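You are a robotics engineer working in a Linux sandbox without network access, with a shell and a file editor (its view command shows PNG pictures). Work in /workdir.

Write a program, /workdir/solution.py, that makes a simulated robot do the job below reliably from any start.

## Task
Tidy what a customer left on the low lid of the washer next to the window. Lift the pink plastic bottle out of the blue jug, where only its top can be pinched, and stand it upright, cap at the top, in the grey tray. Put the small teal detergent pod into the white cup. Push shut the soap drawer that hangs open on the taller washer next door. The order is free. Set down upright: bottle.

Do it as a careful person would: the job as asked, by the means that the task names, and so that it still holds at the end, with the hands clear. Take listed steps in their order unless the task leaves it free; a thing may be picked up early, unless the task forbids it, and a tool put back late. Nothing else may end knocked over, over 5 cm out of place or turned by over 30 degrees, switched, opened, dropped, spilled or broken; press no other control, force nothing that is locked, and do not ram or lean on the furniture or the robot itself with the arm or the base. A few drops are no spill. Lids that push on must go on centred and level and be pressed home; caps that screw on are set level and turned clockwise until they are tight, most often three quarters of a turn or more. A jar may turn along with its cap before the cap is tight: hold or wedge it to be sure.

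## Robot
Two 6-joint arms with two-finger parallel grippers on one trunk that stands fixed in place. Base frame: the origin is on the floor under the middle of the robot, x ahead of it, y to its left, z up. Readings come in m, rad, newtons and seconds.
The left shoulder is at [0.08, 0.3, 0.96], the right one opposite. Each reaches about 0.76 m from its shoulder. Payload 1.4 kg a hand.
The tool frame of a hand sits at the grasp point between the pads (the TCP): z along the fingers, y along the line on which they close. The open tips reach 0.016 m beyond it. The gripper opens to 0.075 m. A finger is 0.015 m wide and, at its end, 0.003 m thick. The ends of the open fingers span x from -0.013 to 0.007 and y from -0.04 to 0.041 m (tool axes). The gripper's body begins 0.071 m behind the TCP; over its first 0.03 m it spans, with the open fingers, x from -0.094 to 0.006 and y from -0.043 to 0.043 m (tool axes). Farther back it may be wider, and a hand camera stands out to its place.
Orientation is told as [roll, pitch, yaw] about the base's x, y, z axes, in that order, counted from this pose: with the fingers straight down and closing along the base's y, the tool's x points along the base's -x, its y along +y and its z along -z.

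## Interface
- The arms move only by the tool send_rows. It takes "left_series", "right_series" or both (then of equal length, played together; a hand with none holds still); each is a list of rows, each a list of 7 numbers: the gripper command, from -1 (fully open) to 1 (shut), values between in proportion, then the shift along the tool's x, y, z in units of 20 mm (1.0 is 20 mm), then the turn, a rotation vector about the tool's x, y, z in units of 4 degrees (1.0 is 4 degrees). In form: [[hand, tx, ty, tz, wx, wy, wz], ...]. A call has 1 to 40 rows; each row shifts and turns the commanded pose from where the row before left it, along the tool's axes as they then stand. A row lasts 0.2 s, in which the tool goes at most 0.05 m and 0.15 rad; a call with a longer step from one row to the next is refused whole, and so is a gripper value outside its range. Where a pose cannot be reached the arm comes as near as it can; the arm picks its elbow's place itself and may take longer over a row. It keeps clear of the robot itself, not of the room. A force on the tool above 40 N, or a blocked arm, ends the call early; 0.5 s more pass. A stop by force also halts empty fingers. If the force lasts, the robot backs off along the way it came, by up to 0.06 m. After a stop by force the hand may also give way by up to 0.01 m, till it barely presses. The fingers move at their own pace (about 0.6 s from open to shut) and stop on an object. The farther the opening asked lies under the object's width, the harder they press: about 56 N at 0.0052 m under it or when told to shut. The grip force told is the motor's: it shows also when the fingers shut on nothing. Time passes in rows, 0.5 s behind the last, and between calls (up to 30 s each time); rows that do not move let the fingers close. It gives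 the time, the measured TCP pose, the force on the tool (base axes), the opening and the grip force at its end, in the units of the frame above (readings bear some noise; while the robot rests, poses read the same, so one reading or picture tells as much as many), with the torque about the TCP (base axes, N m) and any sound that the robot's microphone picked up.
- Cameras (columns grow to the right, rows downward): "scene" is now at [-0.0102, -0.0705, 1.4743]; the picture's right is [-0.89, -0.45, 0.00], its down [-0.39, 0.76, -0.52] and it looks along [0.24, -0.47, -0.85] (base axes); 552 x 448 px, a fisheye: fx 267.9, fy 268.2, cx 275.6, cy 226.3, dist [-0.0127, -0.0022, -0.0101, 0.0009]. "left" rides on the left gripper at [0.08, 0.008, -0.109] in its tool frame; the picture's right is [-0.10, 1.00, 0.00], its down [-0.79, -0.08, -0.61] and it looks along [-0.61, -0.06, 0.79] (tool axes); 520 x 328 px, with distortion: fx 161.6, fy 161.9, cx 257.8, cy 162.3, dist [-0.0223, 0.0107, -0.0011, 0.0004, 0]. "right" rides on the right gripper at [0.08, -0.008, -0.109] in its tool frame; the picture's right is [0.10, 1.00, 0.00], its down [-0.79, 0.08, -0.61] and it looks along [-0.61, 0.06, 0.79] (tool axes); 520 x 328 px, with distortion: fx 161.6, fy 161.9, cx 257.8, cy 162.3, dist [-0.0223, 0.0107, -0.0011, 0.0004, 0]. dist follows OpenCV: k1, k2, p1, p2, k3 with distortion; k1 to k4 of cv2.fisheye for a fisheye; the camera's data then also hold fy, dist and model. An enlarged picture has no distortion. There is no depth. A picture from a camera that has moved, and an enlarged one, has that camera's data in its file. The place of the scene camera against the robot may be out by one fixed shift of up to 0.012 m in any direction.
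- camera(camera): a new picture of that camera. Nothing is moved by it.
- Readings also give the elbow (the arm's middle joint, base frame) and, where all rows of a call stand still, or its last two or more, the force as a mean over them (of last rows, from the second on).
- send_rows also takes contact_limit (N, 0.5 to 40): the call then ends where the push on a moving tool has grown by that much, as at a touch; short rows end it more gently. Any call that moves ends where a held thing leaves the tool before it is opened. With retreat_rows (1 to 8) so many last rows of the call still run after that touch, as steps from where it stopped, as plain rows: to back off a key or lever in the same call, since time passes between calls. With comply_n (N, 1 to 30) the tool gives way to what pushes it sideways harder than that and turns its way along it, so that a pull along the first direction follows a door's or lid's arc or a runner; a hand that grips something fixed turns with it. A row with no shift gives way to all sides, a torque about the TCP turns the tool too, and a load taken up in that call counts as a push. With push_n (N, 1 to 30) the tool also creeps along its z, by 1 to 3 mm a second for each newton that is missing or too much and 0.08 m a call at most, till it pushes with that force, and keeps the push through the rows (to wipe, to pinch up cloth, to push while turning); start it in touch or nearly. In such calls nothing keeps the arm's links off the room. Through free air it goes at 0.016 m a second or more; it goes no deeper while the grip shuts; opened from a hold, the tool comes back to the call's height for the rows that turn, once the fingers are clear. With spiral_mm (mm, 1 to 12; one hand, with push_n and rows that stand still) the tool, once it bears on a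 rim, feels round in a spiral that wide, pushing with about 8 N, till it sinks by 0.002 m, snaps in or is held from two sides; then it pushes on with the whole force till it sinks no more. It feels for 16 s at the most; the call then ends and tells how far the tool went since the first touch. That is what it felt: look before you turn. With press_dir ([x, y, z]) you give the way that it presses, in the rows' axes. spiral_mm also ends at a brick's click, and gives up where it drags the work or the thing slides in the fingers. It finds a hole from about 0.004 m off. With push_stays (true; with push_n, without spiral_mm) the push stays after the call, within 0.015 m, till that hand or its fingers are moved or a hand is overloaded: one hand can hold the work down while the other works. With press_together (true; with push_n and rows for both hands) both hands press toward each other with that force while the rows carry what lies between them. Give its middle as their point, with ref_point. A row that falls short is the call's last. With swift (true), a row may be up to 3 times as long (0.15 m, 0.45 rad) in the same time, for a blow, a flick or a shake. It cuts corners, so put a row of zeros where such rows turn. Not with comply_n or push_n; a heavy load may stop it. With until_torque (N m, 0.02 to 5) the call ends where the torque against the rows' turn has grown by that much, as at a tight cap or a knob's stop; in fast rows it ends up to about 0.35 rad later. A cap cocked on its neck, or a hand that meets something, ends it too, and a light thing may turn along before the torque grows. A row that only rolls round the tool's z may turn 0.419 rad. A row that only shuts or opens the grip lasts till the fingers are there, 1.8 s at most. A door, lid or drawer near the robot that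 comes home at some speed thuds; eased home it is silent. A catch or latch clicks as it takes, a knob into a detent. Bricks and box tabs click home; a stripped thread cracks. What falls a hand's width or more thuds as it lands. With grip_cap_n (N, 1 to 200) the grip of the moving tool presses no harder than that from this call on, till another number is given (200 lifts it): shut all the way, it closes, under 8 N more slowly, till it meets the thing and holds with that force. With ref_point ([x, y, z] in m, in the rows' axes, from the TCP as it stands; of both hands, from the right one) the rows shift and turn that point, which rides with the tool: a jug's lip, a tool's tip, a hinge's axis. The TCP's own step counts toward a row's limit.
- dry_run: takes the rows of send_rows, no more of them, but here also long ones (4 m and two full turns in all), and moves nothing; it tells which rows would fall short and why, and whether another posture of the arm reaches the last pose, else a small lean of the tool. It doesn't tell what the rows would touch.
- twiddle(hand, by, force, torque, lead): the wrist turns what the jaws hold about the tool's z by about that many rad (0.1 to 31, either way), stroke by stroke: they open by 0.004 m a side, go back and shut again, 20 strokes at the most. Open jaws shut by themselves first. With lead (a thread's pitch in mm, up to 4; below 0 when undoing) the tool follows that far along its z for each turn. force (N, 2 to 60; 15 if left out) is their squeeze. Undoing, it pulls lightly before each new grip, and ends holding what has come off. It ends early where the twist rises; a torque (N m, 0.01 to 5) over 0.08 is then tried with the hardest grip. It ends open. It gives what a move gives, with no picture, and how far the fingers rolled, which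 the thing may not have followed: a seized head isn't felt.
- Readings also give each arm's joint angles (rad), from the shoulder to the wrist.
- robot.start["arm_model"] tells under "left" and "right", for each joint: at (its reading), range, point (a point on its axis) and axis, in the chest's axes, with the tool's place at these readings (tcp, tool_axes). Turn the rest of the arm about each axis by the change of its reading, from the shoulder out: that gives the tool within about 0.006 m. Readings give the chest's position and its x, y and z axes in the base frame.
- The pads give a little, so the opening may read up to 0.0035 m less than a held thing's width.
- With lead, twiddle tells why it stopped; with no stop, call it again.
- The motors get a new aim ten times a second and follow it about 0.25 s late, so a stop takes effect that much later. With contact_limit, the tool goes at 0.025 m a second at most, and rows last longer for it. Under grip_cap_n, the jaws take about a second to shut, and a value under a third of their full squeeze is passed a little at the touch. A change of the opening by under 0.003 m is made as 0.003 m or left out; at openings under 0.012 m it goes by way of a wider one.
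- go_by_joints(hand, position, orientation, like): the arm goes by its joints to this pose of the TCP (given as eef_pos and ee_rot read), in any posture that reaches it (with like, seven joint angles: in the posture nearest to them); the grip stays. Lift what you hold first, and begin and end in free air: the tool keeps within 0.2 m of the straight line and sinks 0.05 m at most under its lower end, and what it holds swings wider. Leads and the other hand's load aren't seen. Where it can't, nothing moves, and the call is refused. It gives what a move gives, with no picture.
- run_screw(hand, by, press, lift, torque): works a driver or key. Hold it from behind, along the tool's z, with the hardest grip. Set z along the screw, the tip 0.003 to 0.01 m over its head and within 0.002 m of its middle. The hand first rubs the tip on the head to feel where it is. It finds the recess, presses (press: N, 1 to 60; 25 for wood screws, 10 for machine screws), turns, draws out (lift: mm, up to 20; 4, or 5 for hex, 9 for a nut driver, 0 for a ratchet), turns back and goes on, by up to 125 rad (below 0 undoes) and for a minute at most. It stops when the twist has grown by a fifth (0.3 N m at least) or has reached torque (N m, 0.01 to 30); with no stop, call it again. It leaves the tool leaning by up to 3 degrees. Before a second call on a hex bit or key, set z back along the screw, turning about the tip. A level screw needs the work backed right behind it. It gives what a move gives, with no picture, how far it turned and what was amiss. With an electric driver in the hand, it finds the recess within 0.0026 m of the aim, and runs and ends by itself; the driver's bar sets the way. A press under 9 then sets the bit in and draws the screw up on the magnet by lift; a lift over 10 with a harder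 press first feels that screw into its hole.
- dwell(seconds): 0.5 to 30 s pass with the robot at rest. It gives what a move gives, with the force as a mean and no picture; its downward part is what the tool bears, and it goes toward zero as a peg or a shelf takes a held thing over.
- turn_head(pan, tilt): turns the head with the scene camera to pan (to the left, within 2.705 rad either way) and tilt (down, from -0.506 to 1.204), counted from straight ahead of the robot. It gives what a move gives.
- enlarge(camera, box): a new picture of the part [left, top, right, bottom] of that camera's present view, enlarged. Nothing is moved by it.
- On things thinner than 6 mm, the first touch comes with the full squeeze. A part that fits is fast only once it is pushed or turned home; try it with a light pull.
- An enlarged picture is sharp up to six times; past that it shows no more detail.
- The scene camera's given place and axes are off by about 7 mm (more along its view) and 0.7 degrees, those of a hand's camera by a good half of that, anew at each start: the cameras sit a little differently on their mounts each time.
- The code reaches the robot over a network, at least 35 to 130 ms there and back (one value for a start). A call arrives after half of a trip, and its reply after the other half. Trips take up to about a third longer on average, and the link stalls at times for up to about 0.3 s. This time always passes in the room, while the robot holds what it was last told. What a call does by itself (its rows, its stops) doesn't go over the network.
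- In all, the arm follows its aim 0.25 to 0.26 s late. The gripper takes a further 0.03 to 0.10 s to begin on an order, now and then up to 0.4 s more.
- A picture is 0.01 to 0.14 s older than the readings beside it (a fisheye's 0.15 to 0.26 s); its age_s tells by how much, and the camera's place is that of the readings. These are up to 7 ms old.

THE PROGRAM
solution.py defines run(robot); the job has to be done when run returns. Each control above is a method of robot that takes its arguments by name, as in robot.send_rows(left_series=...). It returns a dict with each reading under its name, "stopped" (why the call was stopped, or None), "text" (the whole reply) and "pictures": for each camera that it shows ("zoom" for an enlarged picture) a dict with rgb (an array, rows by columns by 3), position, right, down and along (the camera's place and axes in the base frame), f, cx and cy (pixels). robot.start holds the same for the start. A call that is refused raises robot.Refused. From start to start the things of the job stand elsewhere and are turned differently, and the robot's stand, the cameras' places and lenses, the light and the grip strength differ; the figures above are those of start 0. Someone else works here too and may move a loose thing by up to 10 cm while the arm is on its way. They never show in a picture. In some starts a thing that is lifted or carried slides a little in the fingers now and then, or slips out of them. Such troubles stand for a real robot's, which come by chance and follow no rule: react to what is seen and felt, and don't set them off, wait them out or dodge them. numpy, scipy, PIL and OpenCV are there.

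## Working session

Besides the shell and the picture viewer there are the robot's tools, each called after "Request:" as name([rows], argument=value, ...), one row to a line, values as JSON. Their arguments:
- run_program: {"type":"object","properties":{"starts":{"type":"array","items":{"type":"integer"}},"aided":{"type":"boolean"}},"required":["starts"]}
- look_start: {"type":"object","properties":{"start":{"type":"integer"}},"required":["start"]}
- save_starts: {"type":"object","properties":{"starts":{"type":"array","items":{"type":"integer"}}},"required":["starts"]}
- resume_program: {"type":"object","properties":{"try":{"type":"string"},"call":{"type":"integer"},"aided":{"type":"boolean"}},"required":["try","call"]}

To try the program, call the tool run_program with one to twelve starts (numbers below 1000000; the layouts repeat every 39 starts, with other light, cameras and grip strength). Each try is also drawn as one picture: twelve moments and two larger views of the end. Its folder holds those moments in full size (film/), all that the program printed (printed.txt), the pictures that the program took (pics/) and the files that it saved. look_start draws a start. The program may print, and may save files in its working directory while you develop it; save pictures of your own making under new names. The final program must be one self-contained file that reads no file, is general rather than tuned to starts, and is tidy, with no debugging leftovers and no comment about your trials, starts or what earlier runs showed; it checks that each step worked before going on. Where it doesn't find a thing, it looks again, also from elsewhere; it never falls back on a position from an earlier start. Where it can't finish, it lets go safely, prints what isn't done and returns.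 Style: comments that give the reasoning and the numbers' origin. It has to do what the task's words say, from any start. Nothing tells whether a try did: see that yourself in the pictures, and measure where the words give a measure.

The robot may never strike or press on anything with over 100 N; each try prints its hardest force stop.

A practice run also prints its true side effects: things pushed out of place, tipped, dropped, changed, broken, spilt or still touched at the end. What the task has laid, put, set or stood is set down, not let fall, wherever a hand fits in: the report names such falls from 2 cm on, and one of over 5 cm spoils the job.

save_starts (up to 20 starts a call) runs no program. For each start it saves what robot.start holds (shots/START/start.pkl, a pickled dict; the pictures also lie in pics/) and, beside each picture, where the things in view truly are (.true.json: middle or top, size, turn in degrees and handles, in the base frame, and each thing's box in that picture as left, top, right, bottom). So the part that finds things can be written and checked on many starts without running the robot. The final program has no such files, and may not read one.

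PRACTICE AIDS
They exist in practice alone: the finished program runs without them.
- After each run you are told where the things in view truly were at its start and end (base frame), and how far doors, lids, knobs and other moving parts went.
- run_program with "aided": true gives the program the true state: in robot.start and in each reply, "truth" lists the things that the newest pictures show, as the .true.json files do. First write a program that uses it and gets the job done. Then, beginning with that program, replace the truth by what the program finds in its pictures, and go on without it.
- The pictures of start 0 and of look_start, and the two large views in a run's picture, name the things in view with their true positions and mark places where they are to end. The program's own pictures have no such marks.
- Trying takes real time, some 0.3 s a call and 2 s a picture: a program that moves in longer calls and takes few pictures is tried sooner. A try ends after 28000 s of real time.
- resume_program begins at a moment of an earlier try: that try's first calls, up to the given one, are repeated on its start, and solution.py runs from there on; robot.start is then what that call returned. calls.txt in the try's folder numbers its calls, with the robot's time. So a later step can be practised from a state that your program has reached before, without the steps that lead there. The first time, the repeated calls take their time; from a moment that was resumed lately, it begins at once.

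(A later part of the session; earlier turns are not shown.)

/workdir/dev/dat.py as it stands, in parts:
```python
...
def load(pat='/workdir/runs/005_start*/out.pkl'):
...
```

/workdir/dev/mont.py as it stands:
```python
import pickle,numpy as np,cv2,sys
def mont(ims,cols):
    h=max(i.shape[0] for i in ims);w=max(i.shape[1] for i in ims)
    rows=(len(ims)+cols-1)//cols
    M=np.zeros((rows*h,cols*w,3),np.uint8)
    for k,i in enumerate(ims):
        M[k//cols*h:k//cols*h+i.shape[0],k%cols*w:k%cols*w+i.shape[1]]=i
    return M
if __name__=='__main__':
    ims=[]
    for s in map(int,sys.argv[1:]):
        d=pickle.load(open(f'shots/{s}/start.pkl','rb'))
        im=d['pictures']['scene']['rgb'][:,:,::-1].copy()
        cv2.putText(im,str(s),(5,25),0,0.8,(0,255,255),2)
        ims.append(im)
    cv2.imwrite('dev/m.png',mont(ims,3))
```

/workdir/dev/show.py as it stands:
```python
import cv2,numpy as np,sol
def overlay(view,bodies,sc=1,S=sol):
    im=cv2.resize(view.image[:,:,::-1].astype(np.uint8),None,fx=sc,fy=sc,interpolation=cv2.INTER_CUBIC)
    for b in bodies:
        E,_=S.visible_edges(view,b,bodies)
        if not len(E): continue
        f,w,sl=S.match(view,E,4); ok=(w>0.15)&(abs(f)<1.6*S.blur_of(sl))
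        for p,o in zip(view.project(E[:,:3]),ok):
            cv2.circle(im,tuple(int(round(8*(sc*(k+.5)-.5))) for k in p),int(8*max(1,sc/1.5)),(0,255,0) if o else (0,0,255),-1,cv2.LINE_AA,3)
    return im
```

```bash
cd /workdir/runs; f(){ sed 's/  */ /g; s/draw[^;]*; //; s/ off .*//; s/ e\[[^]]*\]//g' | cut -c1-${1:-165}; }; for s in 83 93; do echo "## $s"; grep -m1 -B9 -A8 'slipped' 018_start$s/log.txt | f; done; for s in 93 95 101; do echo "## $s"; grep -B5 'not found' 018_start$s/log.txt | f; done
```

```text
## 83
 62 109.3 look right (0.003, 0.01, 'pod') 0.74 d [ 1.2 -1. -0.5] [0.1 0.2 0.1]
 62 109.3 #14 right jug 30/56; tray 59/59; cup 41/79; pod 100/62; wash 19/92
 69 117.1 glide right n7 at [0.047 0.091 0.921] p42 b0.80 err [ 0.3 -0. -1.7] lead [ 1 -2 -4] F [-1. -1. 1.] gap 0.0639 0.1
 70 120.4 grip right n1 at [0.047 0.09 0.923] p42 b0.78 err lead [ 0 -1 -5] F [1. 0. 1.] gap 0.0265 2.1
 74 123.8 glide right n4 at [0.044 0.09 0.93 ] p42 b0.80 err [-0.1 -0.3 0.4] lead [ 2 -2 11] F [7. 3. 1.] gap 0.0265 2.1
 76 126.0 glide right n2 at [0.035 0.087 0.945] p43 b0.85 err [-1.8 -0.7 -1.7] lead [ 1 -2 9] F [-3. -1. -2.] gap 0.0265 1.9
 77 127.3 glide right n1 at [0.03 0.086 0.969] p44 b0.85 err [1.9 0.3 2.1] lead [-1 -2 6] F [6. 2. 0.] gap 0.0265 1.6
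 78 128.7 glide right n1 at [0.018 0.081 0.991] p45 b0.88 err [ 0.2 -1.4 0.1] lead [-2 -1 6] F [ 5. 1. -1.] gap 0.0265 1.7
 80 134.7 travel right n2 at [ 0.084 -0.107 1.032] p77 b1.45 err [-2.3 -0.3 -6.9] lead [ 5 -4 0] F [-3. -0. -0.] gap 0.0265 0.7
 80 134.7 !! Trouble('the pod slipped out of the fingers')
 82 140.8 travel right n2 at [-0.263 -0.26 1.008] p63 b2.31 err [-0.4 -0.1 -0.5] lead [-2 0 -4] F [1. 1. 3.] gap 0.0265 1.8
 83 140.8 through_mouth pod 0.00 slant 49
 83 140.8 search pod NONE 0.20 [0.039 0.203 0.909]
 83 140.8 #15 head jug 83/94; tray 100/90; bott 26/91; cup 100/81; wash 48/97
 83 140.8 == look_down
 84 147.4 travel right n1 at [ 0.01 -0.183 1.221] p62 b0.94 err [-1.7 1.4 -0.1] lead [ 2 -1 0] F [-5. -0. -5.] gap 0.0265 1.4
 85 147.4 look right (0.008, 0.025) 0.71 d [ 2.5 -6.2 0.4] [-0.2 -1.2 0.6]
 85 147.4 #16 right jug 15/60; tray 21/28; bott 18/81; cup 100/63; wash 21/79
## 93
 48 83.2 look right (0.003, 0.01, 'pod') 0.86 d [ 0.5 -2.2 0.2] [0.1 0.1 0.3]
 48 83.2 #13 right jug 52/94; pod 100/81
 52 86.8 glide right n4 at [ 0.051 -0.123 0.924] p27 b0.61 err [-1.4 0.1 -0.2] lead [ 0 -2 3] F [-4. -1. -2.] gap 0.064 0.1
 53 92.4 grip right n1 at [ 0.052 -0.123 0.929] p27 b0.59 err lead [-1 -2 -1] F [ 0. -0. 1.] gap 0.0285 1.5
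 54 93.2 glide right n1 at [ 0.053 -0.123 0.929] p27 b0.59 err [-0.1 0.3 -1.9] lead [-1 -2 0] F [-2. 0. -0.] gap 0.0285 1.4
 56 95.2 glide right n2 at [ 0.052 -0.123 0.948] p29 b0.59 err [-0.3 0.6 -0.1] lead [ 1 -3 9] F [ 5. 1. -1.] gap 0.0283 1.5
 57 96.4 glide right n1 at [ 0.053 -0.124 0.972] p30 b0.53 err [ 0.6 -0.8 2.1] lead [ 0 -2 7] F [-8. -1. -4.] gap 0.0283 1.4
 58 97.6 glide right n1 at [ 0.053 -0.124 0.992] p31 b0.45 err [-0.1 -0.5 -1.6] lead [ 0 -1 8] F [-10. -3. -6.] gap 0.0283 1.4
 60 103.4 travel right n2 at [ 0.086 -0.285 1.031] p77 b1.54 err [-1.2 0.1 -8.2] lead [ 1 -5 1] F [-6. 3. -2.] gap 0.0283 0.8
 60 103.4 !! Trouble('the pod slipped out of the fingers')
 62 108.5 travel right n2 at [-0.228 -0.293 1.009] p63 b2.31 err [-0.1 -0.1 0.3] lead [-3 0 -3] F [4. 0. 4.] gap 0.0283 1.3
 63 108.5 through_mouth pod 0.00 slant 51
 63 108.5 search pod NONE 0.15 [0.109 0.158 0.909]
 63 108.5 #14 head jug 83/97; tray 100/89; bott 30/82; cup 100/83; wash 48/94
 63 108.5 == look_down
 64 115.2 travel right n1 at [ 0.089 -0.191 1.222] p62 b0.66 err [-1.3 2.6 1.1] lead [ 1 -3 -1] F [-9. -1. -9.] gap 0.0283 1.5
 65 115.2 look right (0.008, 0.025) 0.70 d [-0.7 -1.8 -0.7] [-0.3 -0.1 0. ]
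 65 115.2 #15 right jug 25/93; tray 9/10; bott 8/100; cup 100/66; wash 26/62
## 93
135 215.2 glide right n2 at [0.008 0.006 0.943] p48 b1.43 err [ 0.1 -0.6 -0.6] lead [ 4 -1 0] F [-5. -1. -2.] gap 0.0635 0.1
136 215.2 look right (0.003, 0.01, 'pod') 0.74 d [-0.8 1.9 0.1] [-0.2 0.1 -0.1]
136 215.2 #35 right jug 35/95; tray 58/81; cup 99/82; pod 100/61; bott 58/38; wash 13/98
136 215.2 search bottle NONE None
136 215.2 search_bottle NONE None
136 215.2 !! Trouble('not found: bottle')
## 95
 44 78.7 #11 right jug 83/93; tray 84/83; bott 9/82; cup 64/97; pod 100/89; wash 16/96
 46 82.1 glide right n2 at [ 0.057 -0.176 0.946] p53 b1.02 err [-0.2 -0. -0.5] lead [ 0 -4 -11] F [-1. -0. 2.] gap 0.0641 0.1
 47 82.1 look right (0.003, 0.01, 'pod') 0.78 d [1. 0.8 0.2] [-0.1 -0.1 -0. ]
 47 82.1 #12 right jug 68/93; tray 90/52; cup 94/75; pod 100/75; wash 18/100
 47 82.1 search tray NONE 0.26 [0.143 0.077 0.905]
 47 82.1 !! Trouble('not found: tray')
## 101
 42 76.1 #11 right jug 75/95; tray 73/72; bott 7/34; cup 71/70; pod 100/65; wash 18/99
 45 79.9 glide right n3 at [ 0.04 -0.204 0.94 ] p54 b1.90 err [-0.2 -0.4 -0.5] lead [-1 0 -3] F [-2. 2. -0.] gap 0.064 0.0
 46 79.9 look right (0.003, 0.01, 'pod') 0.81 d [-2.5 0.2 0.4] [0.3 0.1 0.1]
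 46 79.9 #12 right jug 67/95; tray 69/49; cup 40/79; pod 100/80; wash 20/98
 46 79.9 search tray NONE 0.35 [0.065 0.141 0.905]
 46 79.9 !! Trouble('not found: tray')
--
 94 137.0 search cup NONE 0.25 [0.19 0.223 0.905]
 94 137.0 #24 head tray 54/89; bott 13/100; wash 23/89
 95 137.0 look right (0.003, 0.01, 'tray') 1.00 d [-1.1 0.3 -0.2] [-0. 0. -0.]
 95 137.0 #25 right tray 4/80; wash 15/100
 95 137.0 search cup NONE None
 95 137.0 !! Trouble('not found: cup')
 95 137.0 !! Trouble('not found: cup')
```

```bash
cd /workdir/dev; cat > x1.py <<'EOF'
import pickle,glob,numpy as np,sys
E=[];o=[]
for d in sorted(glob.glob('/workdir/runs/0%s*/calls.pkl'%(sys.argv[1] if len(sys.argv)>1 else ''))):
    C=pickle.load(open(d,'rb'))['calls']; seq=[]
    for n,k,r in C:
        if n!='send_rows': continue
        h='left' if 'left_series' in k else 'right'; w=(1-k[h+'_series'][-1][0])/2*.075
        if w>0.055 or (w<0.001 and r[h+'_grip_width']<0.003): E.append(r[h+'_finger_force'])
        if 0.01<w<0.04: seq.append((r[h+'_grip_width'],r[h+'_finger_force']))
    if seq: s=np.array(seq); o.append('%s g%.1f F%.1f..%.1f'%(d.split('/')[-2].replace('_start',':'),1e3*s[0,0],s[0,1],s[:,1].min()))
print(' | '.join(o)); print(np.percentile(E,[50,90,99,99.9]))
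for s in (83,93):
    C=pickle.load(open(f'/workdir/runs/018_start{s}/calls.pkl','rb'))['calls']; last=None; o=[]
    for i,(n,k,r) in enumerate(C):
        t=[t for t in r.get('truth',[]) or [] if 'pod' in t['name']]
        if t and (last is None or np.linalg.norm(np.subtract(last,t[0]['centre']))>0.03): last=t[0]['centre']; o.append('%d %s'%(i+1,last))
    print(s,*o)
EOF
python x1.py; grep -h "grip right" /workdir/runs/018_start83/log.txt | sed 's/  */ /g; s/err.*gap/gap/' | sed -n 3,6p; grep -h "grip right" /workdir/runs/0{08,10,11}_start25/log.txt | sed 's/  */ /g; s/err.*gap/gap/' | grep -v 'gap 0.0[5-7]' | head
```

```text
010:25 g27.6 F2.8..1.9 | 011:25 g26.7 F2.9..1.8 | 012:0 g28.2 F2.4..1.7 | 012:11 g26.6 F2.7..2.1 | 012:18 g26.4 F2.4..1.2 | 012:33 g26.7 F3.6..1.5 | 012:4 g26.6 F2.6..1.2 | 012:8 g27.2 F2.8..1.7 | 013:0 g26.8 F3.2..1.8 | 013:11 g27.7 F2.2..1.8 | 013:16 g27.7 F3.8..2.0 | 013:2 g27.4 F2.3..1.3 | 014:39 g26.6 F3.0..1.8 | 014:40 g27.6 F3.3..1.8 | 014:46 g27.2 F3.8..2.1 | 014:51 g26.6 F2.6..1.5 | 014:55 g26.9 F3.1..2.2 | 014:60 g26.6 F2.7..2.1 | 014:69 g27.0 F3.1..1.8 | 014:70 g26.6 F2.6..2.0 | 014:74 g27.0 F4.4..1.6 | 016:30 g27.8 F3.0..2.4 | 016:31 g26.6 F3.6..1.7 | 016:35 g26.2 F4.2..2.4 | 016:74 g26.6 F4.0..2.1 | 017:1 g26.4 F3.3..1.9 | 017:43 g28.5 F3.7..2.3 | 017:47 g26.3 F2.4..1.5 | 017:53 g27.2 F2.0..1.1 | 018:100 g26.6 F2.6..2.5 | 018:101 g26.7 F3.4..1.9 | 018:102 g27.5 F2.5..1.1 | 018:83 g26.5 F2.1..0.7 | 018:84 g28.5 F4.9..1.9 | 018:87 g27.9 F3.6..1.8 | 018:88 g27.8 F3.3..1.6 | 018:91 g26.7 F3.2..1.6 | 018:93 g28.5 F1.5..0.8 | 018:95 g26.5 F2.7..1.7 | 018:97 g26.5 F3.5..2.0 | 018:98 g27.0 F3.9..2.4
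[ 0.1     0.2    44.273  45.5873]
83 1 [0.627, -0.078, 0.914] 77 [0.613, -0.084, 0.962] 79 [0.666, -0.275, 1.059] 81 [0.324, -0.448, 1.013] 84 [0.59, -0.351, 1.208] 87 [0.615, -0.162, 1.213] 91 [0.319, -0.452, 1.008] 98 [0.671, -0.189, 1.107] 100 [0.644, -0.176, 0.917] 186 [0.626, -0.181, 0.966] 190 [0.646, -0.28, 1.055] 194 [0.661, -0.281, 1.006] 201 [0.673, -0.274, 0.929]
93 1 [0.597, -0.273, 0.914] 57 [0.598, -0.274, 0.957] 59 [0.639, -0.43, 1.049] 61 [0.329, -0.443, 0.999] 64 [0.644, -0.345, 1.216] 67 [0.59, -0.16, 1.207] 71 [0.574, -0.14, 0.918] 168 [0.551, -0.142, 0.958] 170 [0.642, -0.431, 1.051] 174 [0.649, -0.439, 1.008] 201 [0.661, -0.439, 0.928]
 70 120.4 grip right n1 at [0.047 0.09 0.923] p42 b0.78 gap 0.0265 2.1
100 194.1 grip right n1 at [ 0.095 -0.027 1.126] p54 b0.67 gap 0.0595 0.1
112 211.5 grip right n1 at [0.163 0.084 1.094] p90 b0.79 gap 0.0343 40.6
146 251.0 grip right n1 at [0.111 0.247 1.094] p91 b0.61 gap 0.0604 0.2
 53 92.9 grip right n1 at [ 0.032 -0.064 0.928] p40 b1.21 gap 0.0168 6.3
 71 106.5 grip right n1 at [ 0.029 -0.065 0.923] p40 b1.23 gap 0.0276 2.8
 62 109.9 grip right n1 at [ 0.029 -0.065 0.923] p39 b1.23 gap 0.0267 2.9
107 164.8 grip right n1 at [ 0.129 -0.002 1.095] p90 b1.28 gap 0.0342 42.4
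```

```bash
cd /workdir/runs; f(){ sed 's/  */ /g; s/draw[^;]*; //; s/ off .*//' | cut -c1-${1:-165}; }; grep -E '#2[0-3] ' 018_start101/log.txt | f; awk '$1>=187 && $1<=192' 018_start101/log.txt | f; echo; awk '$1>=78 && $1<=85' 018_start102/log.txt | f; cd /workdir/dev; python snap.py 2 1.1 018_start101:24 018_start93:13 018_start93:15r 018_start83:16r
```

```text
 83 128.6 #20 head cup 38/1 e[ 1 -1 0]; tray 61/79 e[1 0 0]; bott 41/92 e[-2 1 2]; wash 17/83
 84 128.6 #21 right wash 8/100
 89 133.7 #22 head cup 49/0 e[ 1 -1 0]; tray 55/87 e[1 0 0]; bott 18/100 e[ 0 -1 1]; wash 20/87
 90 133.7 #23 right wash 13/100
187 281.1 glide right n1 at [ 0.019 -0.2 0.956] p54 b1.95 err [ 0.3 1.1 -0.2] lead [-2 0 2] F [ 4. -1. 0.] gap 0.0267 1.9
188 282.4 glide right n1 at [-0.007 -0.202 0.975] p54 b1.96 err [0.4 0. 0.1] lead [-3 0 2] F [ 5. -2. 0.] gap 0.0267 2.2
189 282.4 TRUTH cup [ 54. -23. 0.] 0
190 287.7 travel right n2 at [ 0.07 -0.268 1.037] p80 b1.98 err [-0.4 0.5 -0.7] lead [ 0 0 -3] F [ 1. -0. 2.] gap 0.0267 2.4
191 287.7 #46 head jug 100/96 e[1 1 0]; tray 79/91 e[1 0 0]; bott 61/97 e[-1 0 0]; wash 49/95
192 287.7 look right (0.008, 0.025, 'cup') 0.82 d [-0.2 -0.3 -1.8] [0.1 0. 0.1]
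192 287.7 #47 right jug 47/97 e[1 1 0]; cup 75/12 e[-56 -17 0]; wash 8/97
192 287.7 search cup ok 0.45 [ 0.146 -0.259 0.905]

 82 128.6 glide right n6 at [ 0.12 -0.202 1.004] p78 b1.96 err [ 0.1 -0.9 -1. ] lead [1 0 6] F [ 4. -1. -2.] gap 0.0274 1.4
 83 128.6 TRUTH cup [-3. 10. 0.] 0
 83 129.6 grip right n1 at [ 0.12 -0.202 1.004] p77 b1.96 err lead [1 0 7] F [ 2. -1. -1.] gap 0.0643 0.0
 84 130.8 glide right n1 at [ 0.114 -0.2 1.017] p78 b1.96 err [ 0.1 -0.5 -0.3] lead [1 1 7] F [ 1. 0. -2.] gap 0.0643 0.0
 85 132.2 glide right n1 at [ 0.101 -0.196 1.038] p78 b1.95 err [-0.7 0.7 -1.8] lead [1 0 9] F [-0. 1. -3.] gap 0.0643 0.1
 85 132.2 == look_down
```

View /workdir/dev/m.png

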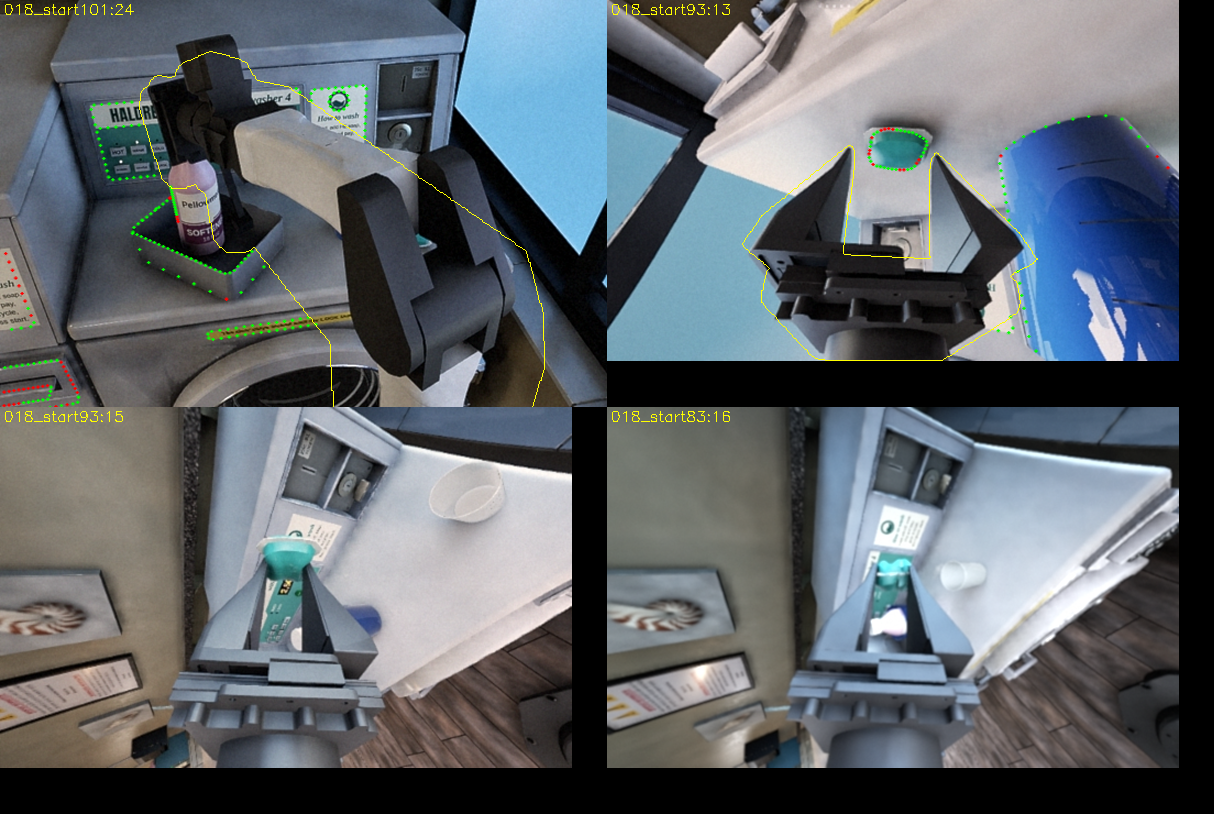

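```bash
cd /workdir/dev; wc -l src/*.py; cat src/a_geometry.py src/b_room.py
```

```text
  114 src/a_geometry.py
  136 src/b_room.py
  425 src/c_vision.py
  403 src/d_arm.py
  234 src/e_plan.py
  542 src/f_job.py
 1854 total
"""Tidy the low washer: drawer shut, pod into the cup, bottle out of the jug into the tray.

All work is done in the washer's frame: the origin lies on the floor under the low washer's
door, x points into the washer, y to the left, z up. The printed control panels are fixed
landmarks in that frame. Every picture, of the head or of a hand, is matched against them and
against the outlines of the things, which tells where the camera and the things truly are.
So the errors of the cameras' mounts and of the soft arms drop out.
"""
import collections
import copy
import itertools

import cv2
import numpy as np
from scipy.spatial.transform import Rotation

X, Y, Z = np.eye(3)


class Trouble(Exception):
    """A step went otherwise than planned; the job looks again and plans anew."""


# ---------------------------------------------------------------------------------------------
# Geometry

def unit(v):
    return v / np.maximum(np.linalg.norm(v, axis=-1, keepdims=True), 1e-9)


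def dot(a, b):
    return (a * b).sum(-1)


def heading(angle):
    """Level unit vectors."""
    return np.stack([np.cos(angle), np.sin(angle), np.zeros_like(angle)], -1)


def bearing(v):
    return np.arctan2(v[..., 1], v[..., 0])


def turn(vector):
    """Rotation matrices of rotation vectors."""
    vector = np.asarray(vector, float)
    return Rotation.from_rotvec(vector.reshape(-1, 3)).as_matrix().reshape(vector.shape + (3,))


def turn_vector(matrix):
    return Rotation.from_matrix(matrix).as_rotvec()


def rotated(matrix, v):
    return (matrix @ np.asarray(v)[..., None])[..., 0]


def grid(*values):
    """All combinations of the values, one to a row."""
    return np.stack(np.meshgrid(*values, indexing="ij"), -1).reshape(-1, len(values))


def steps(half, step):
    """Values from about -half to half."""
    count = int(round(half / step))
    return step * np.arange(-count, count + 1)


def ramp(value, low, high):
    return np.clip((value - low) / (high - low), 0, 1)


def round_solid(*profile):
    """Points on a solid of revolution about z, from (radius, height) pairs."""
    around = heading(np.linspace(0, 2 * np.pi, 36, endpoint=False))
    return np.vstack([radius * around + height * Z for radius, height in profile])


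def square_solid(*profile):
    """Points on a solid with rounded corners, from (half x, half y, corner radius, height)."""
    around = heading(np.radians(grid([0, 90, 180, 270], [1, 23, 45, 67, 89]).sum(1)))
    return np.vstack([np.sign(around) * [x - corner, y - corner, 0] + corner * around + height * Z
                      for x, y, corner, height in profile])


# An edge point is a row of 12 numbers: its place, the edge's direction, the way out of the
# patch that the edge bounds, and the step in RGB on going that way (zeros where any will do).

def edge_points(*columns):
    return np.concatenate(np.broadcast_arrays(*(np.asarray(c, float) for c in columns)), -1)


def straight_edge(start, end, outward, contrast, count):
    share = (np.arange(count)[:, None] + 0.5) / count
    return edge_points(start + share * (end - start), unit(end - start), outward, contrast)


def outline(cloud, eye, contrast, count):
    """Evenly spaced edge points on the silhouette of a convex cloud, as seen from the eye."""
    centre = cloud.mean(0)
    ahead = unit(centre - eye)
    across = unit(np.cross(ahead, [0.001, 0, 1]))
    rays = cloud - eye
    flat = rays @ np.column_stack([across, np.cross(ahead, across)])
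    flat /= np.maximum(rays @ ahead, 1e-3)[:, None]
    hull = cv2.convexHull(flat.astype(np.float32), returnPoints=False)[:, 0]
    hull = np.r_[hull, hull[0]]
    length = np.r_[0, np.cumsum(np.linalg.norm(np.diff(unit(rays[hull]), axis=0), axis=1))]
    along = np.interp((np.arange(count) + 0.5) / count * length[-1], length, np.arange(len(hull)))
    start, end = cloud[hull[along.astype(int)]], cloud[hull[along.astype(int) + 1]]
    points = start + (along % 1)[:, None] * (end - start)
    return edge_points(points, unit(end - start), unit(points - centre), contrast)


# ---------------------------------------------------------------------------------------------
# What the washers and the things look like. The lengths (m) and colours were measured in the
# cameras' pictures; the colours only give the direction of the step across an edge.

LID = 0.905
TEAL, WHITE, GREY = np.array([[60, 135, 130], [210, 208, 205], [150, 152, 165]])
BLACK, YELLOW, BLUE = np.array([[20, 15, 15], [200, 185, 90], [35, 65, 150]])
PANEL_SLOPE = 0.1605
TALL_PANEL = np.array([-0.2902, 0.5492, -0.037])  # the tall washer's panel from the low one's
WASHER_PITCH = 0.69

JUG_HEIGHT, JUG_RADIUS = 0.13, 0.046
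CUP_HEIGHT, CUP_RADIUS = 0.085, 0.031
TRAY_HEIGHT, TRAY_HALF = 0.06, np.array([0.075, 0.095])
POD_HEIGHT, POD_WIDTH = 0.019, 0.043
BOTTLE_RADIUS, CAP_RADIUS = 0.034, 0.018
NECK, CAP_BOTTOM, CAP_TOP = 0.171, 0.179, 0.201
CAP_MIDDLE = (CAP_BOTTOM + CAP_TOP) / 2
FLOOR_THICKNESS = 0.004  # of the jug and of the tray
DRAWER_SHUT = np.array([-0.022, 0.426, 0.756])  # the middle of its front's lower edge

# Boxes (low corner, high corner) that the arms keep out of.
FURNITURE = {
    "lid": ([-0.010, -0.345, 0], [1, 0.345, LID]),
    "tower": ([0.275, -0.345, 0], [1, 0.345, 1.18]),
    "coin tray": ([0.250, -0.290, 0], [1, -0.180, 0.98]),
    "tall washer": ([-0.015, 0.345, 0], [1, 2, 1.15]),
    "door": ([-0.085, -0.240, 0], [0, 0.240, 0.80]),
    "tall washer's door": ([-0.085, 0.450, 0], [0, 0.930, 0.75]),
    "window": ([-2, -1, 0], [1, -0.400, 2.5]),
}


def on_panel(y, z):
    return np.array([0.2908 + PANEL_SLOPE * (z - 0.964), y, z])


def landmark_edges():
    """The borders of what is printed on the two washers."""
    up = unit(np.array([PANEL_SLOPE, 0, 1]))

    def border(corners, contrast, place=on_panel, sides=None):
        """Corners (y, z) go round the patch anticlockwise, as seen from the front."""
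        points = [place(*corner) for corner in corners]
        edges = []
        for start, end in list(zip(points, points[1:] + points[:1]))[:sides]:
            count = max(2, int(np.linalg.norm(end - start) / 0.012))
            edges.append(straight_edge(start, end, np.cross(X, end - start), contrast, count))
        return np.vstack(edges)

    def box(left, right, bottom, top):
        return [(left, bottom), (right, bottom), (right, top), (left, top)]

    left, right, bottom, top, low, high = 0.3031, -0.0467, 0.9433, 1.0791, 1.039, 1.0515
    angle = np.linspace(0, 2 * np.pi, 12, endpoint=False)[:, None]
    spoke = np.cos(angle) * Y + np.sin(angle) * up
    panel = np.vstack([
        border([(left, low), (left, bottom), (right, bottom), (right, high)], GREY - TEAL, sides=3),
        border([(right, high), (0.1282, high), (0.1492, low), (left, low)], WHITE - TEAL, sides=3),
        border([(right, high), (right, top), (left, top), (left, low)], GREY - WHITE, sides=3),
        border(box(0.0569, -0.0104, 1.0038, 1.0357), TEAL - BLACK),    # price display
        border(box(-0.0667, -0.1669, 0.9464, 1.0748), GREY - WHITE),   # sticker, and its logo
        edge_points(on_panel(-0.1169, 1.0506) + 0.0178 * spoke, np.cross(X, spoke), spoke,
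                    WHITE - TEAL)])
    label = border(box(0.1518, -0.148, 0.8303, 0.8501), GREY - YELLOW,
                   lambda y, z: np.array([-0.008, y, z]))
    return np.vstack([panel, panel + np.r_[TALL_PANEL, np.zeros(9)],
                      label, label + np.r_[WASHER_PITCH * Y, np.zeros(9)]])


LANDMARKS = landmark_edges()

# The convex parts of each thing, from its foot: (points, colour step outward, edge points).
PARTS = {
    "jug": [(round_solid((0.038, 0), (JUG_RADIUS, JUG_HEIGHT)), GREY - BLUE, 60)],
    "cup": [(round_solid((0.025, 0), (CUP_RADIUS, CUP_HEIGHT)), [0, 0, 0], 56),
            (round_solid((CUP_RADIUS, CUP_HEIGHT)), [0, 0, 0], 24)],
    "pod": [(square_solid((0.015, 0.015, 0.007, 0.002), (0.020, 0.020, 0.008, 0.0095),
                          (0.018, 0.018, 0.008, 0.015), (0.012, 0.012, 0.007, POD_HEIGHT)),
             GREY - TEAL, 40)],
    "tray": [(square_solid((*TRAY_HALF - 0.004, 0.012, 0), (*TRAY_HALF, 0.012, TRAY_HEIGHT)),
              [0, 0, 0], 24),
             (square_solid((*TRAY_HALF - 0.001, 0.012, TRAY_HEIGHT)), [0, 0, 0], 72)],
    "bottle": [(round_solid((0.031, 0), (BOTTLE_RADIUS, 0.005), (BOTTLE_RADIUS, 0.130),
                            (0.0331, 0.136), (0.0312, 0.140), (0.0163, NECK)), [-60, -30, -40], 110),
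               (round_solid((CAP_RADIUS, CAP_BOTTOM), (CAP_RADIUS, CAP_TOP)), [0, 0, 0], 24)],
    "drawer": [(grid([0, 0.014], [-0.062, 0.062], [0, 0.095]), [0, 0, 0], 50),
               (grid([-0.019, 0], [-0.039, 0.039], [0.051, 0.057]), [0, 0, 0], 30)],
}


class Body:
    """Something rigid with a place and axes, which a fit may shift and turn."""

    def __init__(self, name, place=(0, 0, 0), axes=np.eye(3), edges=None):
        self.name, self.place, self.axes = name, np.array(place, float), np.array(axes)
        self.fixed_edges = edges

    @property
    def hinge(self):
        """What it turns about: the bottle about its cap, by which it is held."""
        return self.point(CAP_MIDDLE * Z) if self.name == "bottle" else self.place

    def nudge(self, step):
        rotation = turn(step[3:])
        self.place = self.hinge + step[:3] + rotation @ (self.place - self.hinge)
        self.axes = rotation @ self.axes

    def point(self, local):
        return self.place + np.asarray(local) @ self.axes.T

    def clouds(self):
        return [self.point(cloud) for cloud, _, _ in PARTS.get(self.name, [])]

    def screens(self, eye):
        """Clouds that hide what is behind them. What stands in a vessel is before its far half."""
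        if self.name not in ("jug", "tray", "cup"):
            return self.clouds()
        cloud = self.clouds()[0]
        return [cloud[(cloud - self.place) @ heading(bearing(eye - self.place)) * side > -0.005]
                for side in (1, -1)]

    def edges(self, eye):
        if self.fixed_edges is None:
            edges = np.vstack([outline(self.point(cloud), eye, contrast, count)
                               for cloud, contrast, count in PARTS[self.name]])
            # Where the bottle's two parts meet there is no silhouette.
            height = (edges[:, :3] - self.place) @ self.axes[:, 2]
            return edges[(height < NECK - 1e-4) | (height > CAP_BOTTOM + 1e-4)]
        place, along, outward, contrast = np.split(self.fixed_edges, 4, axis=1)
        return edge_points(self.point(place), along @ self.axes.T, outward @ self.axes.T, contrast)


WASHERS = Body("washers", edges=LANDMARKS)
```

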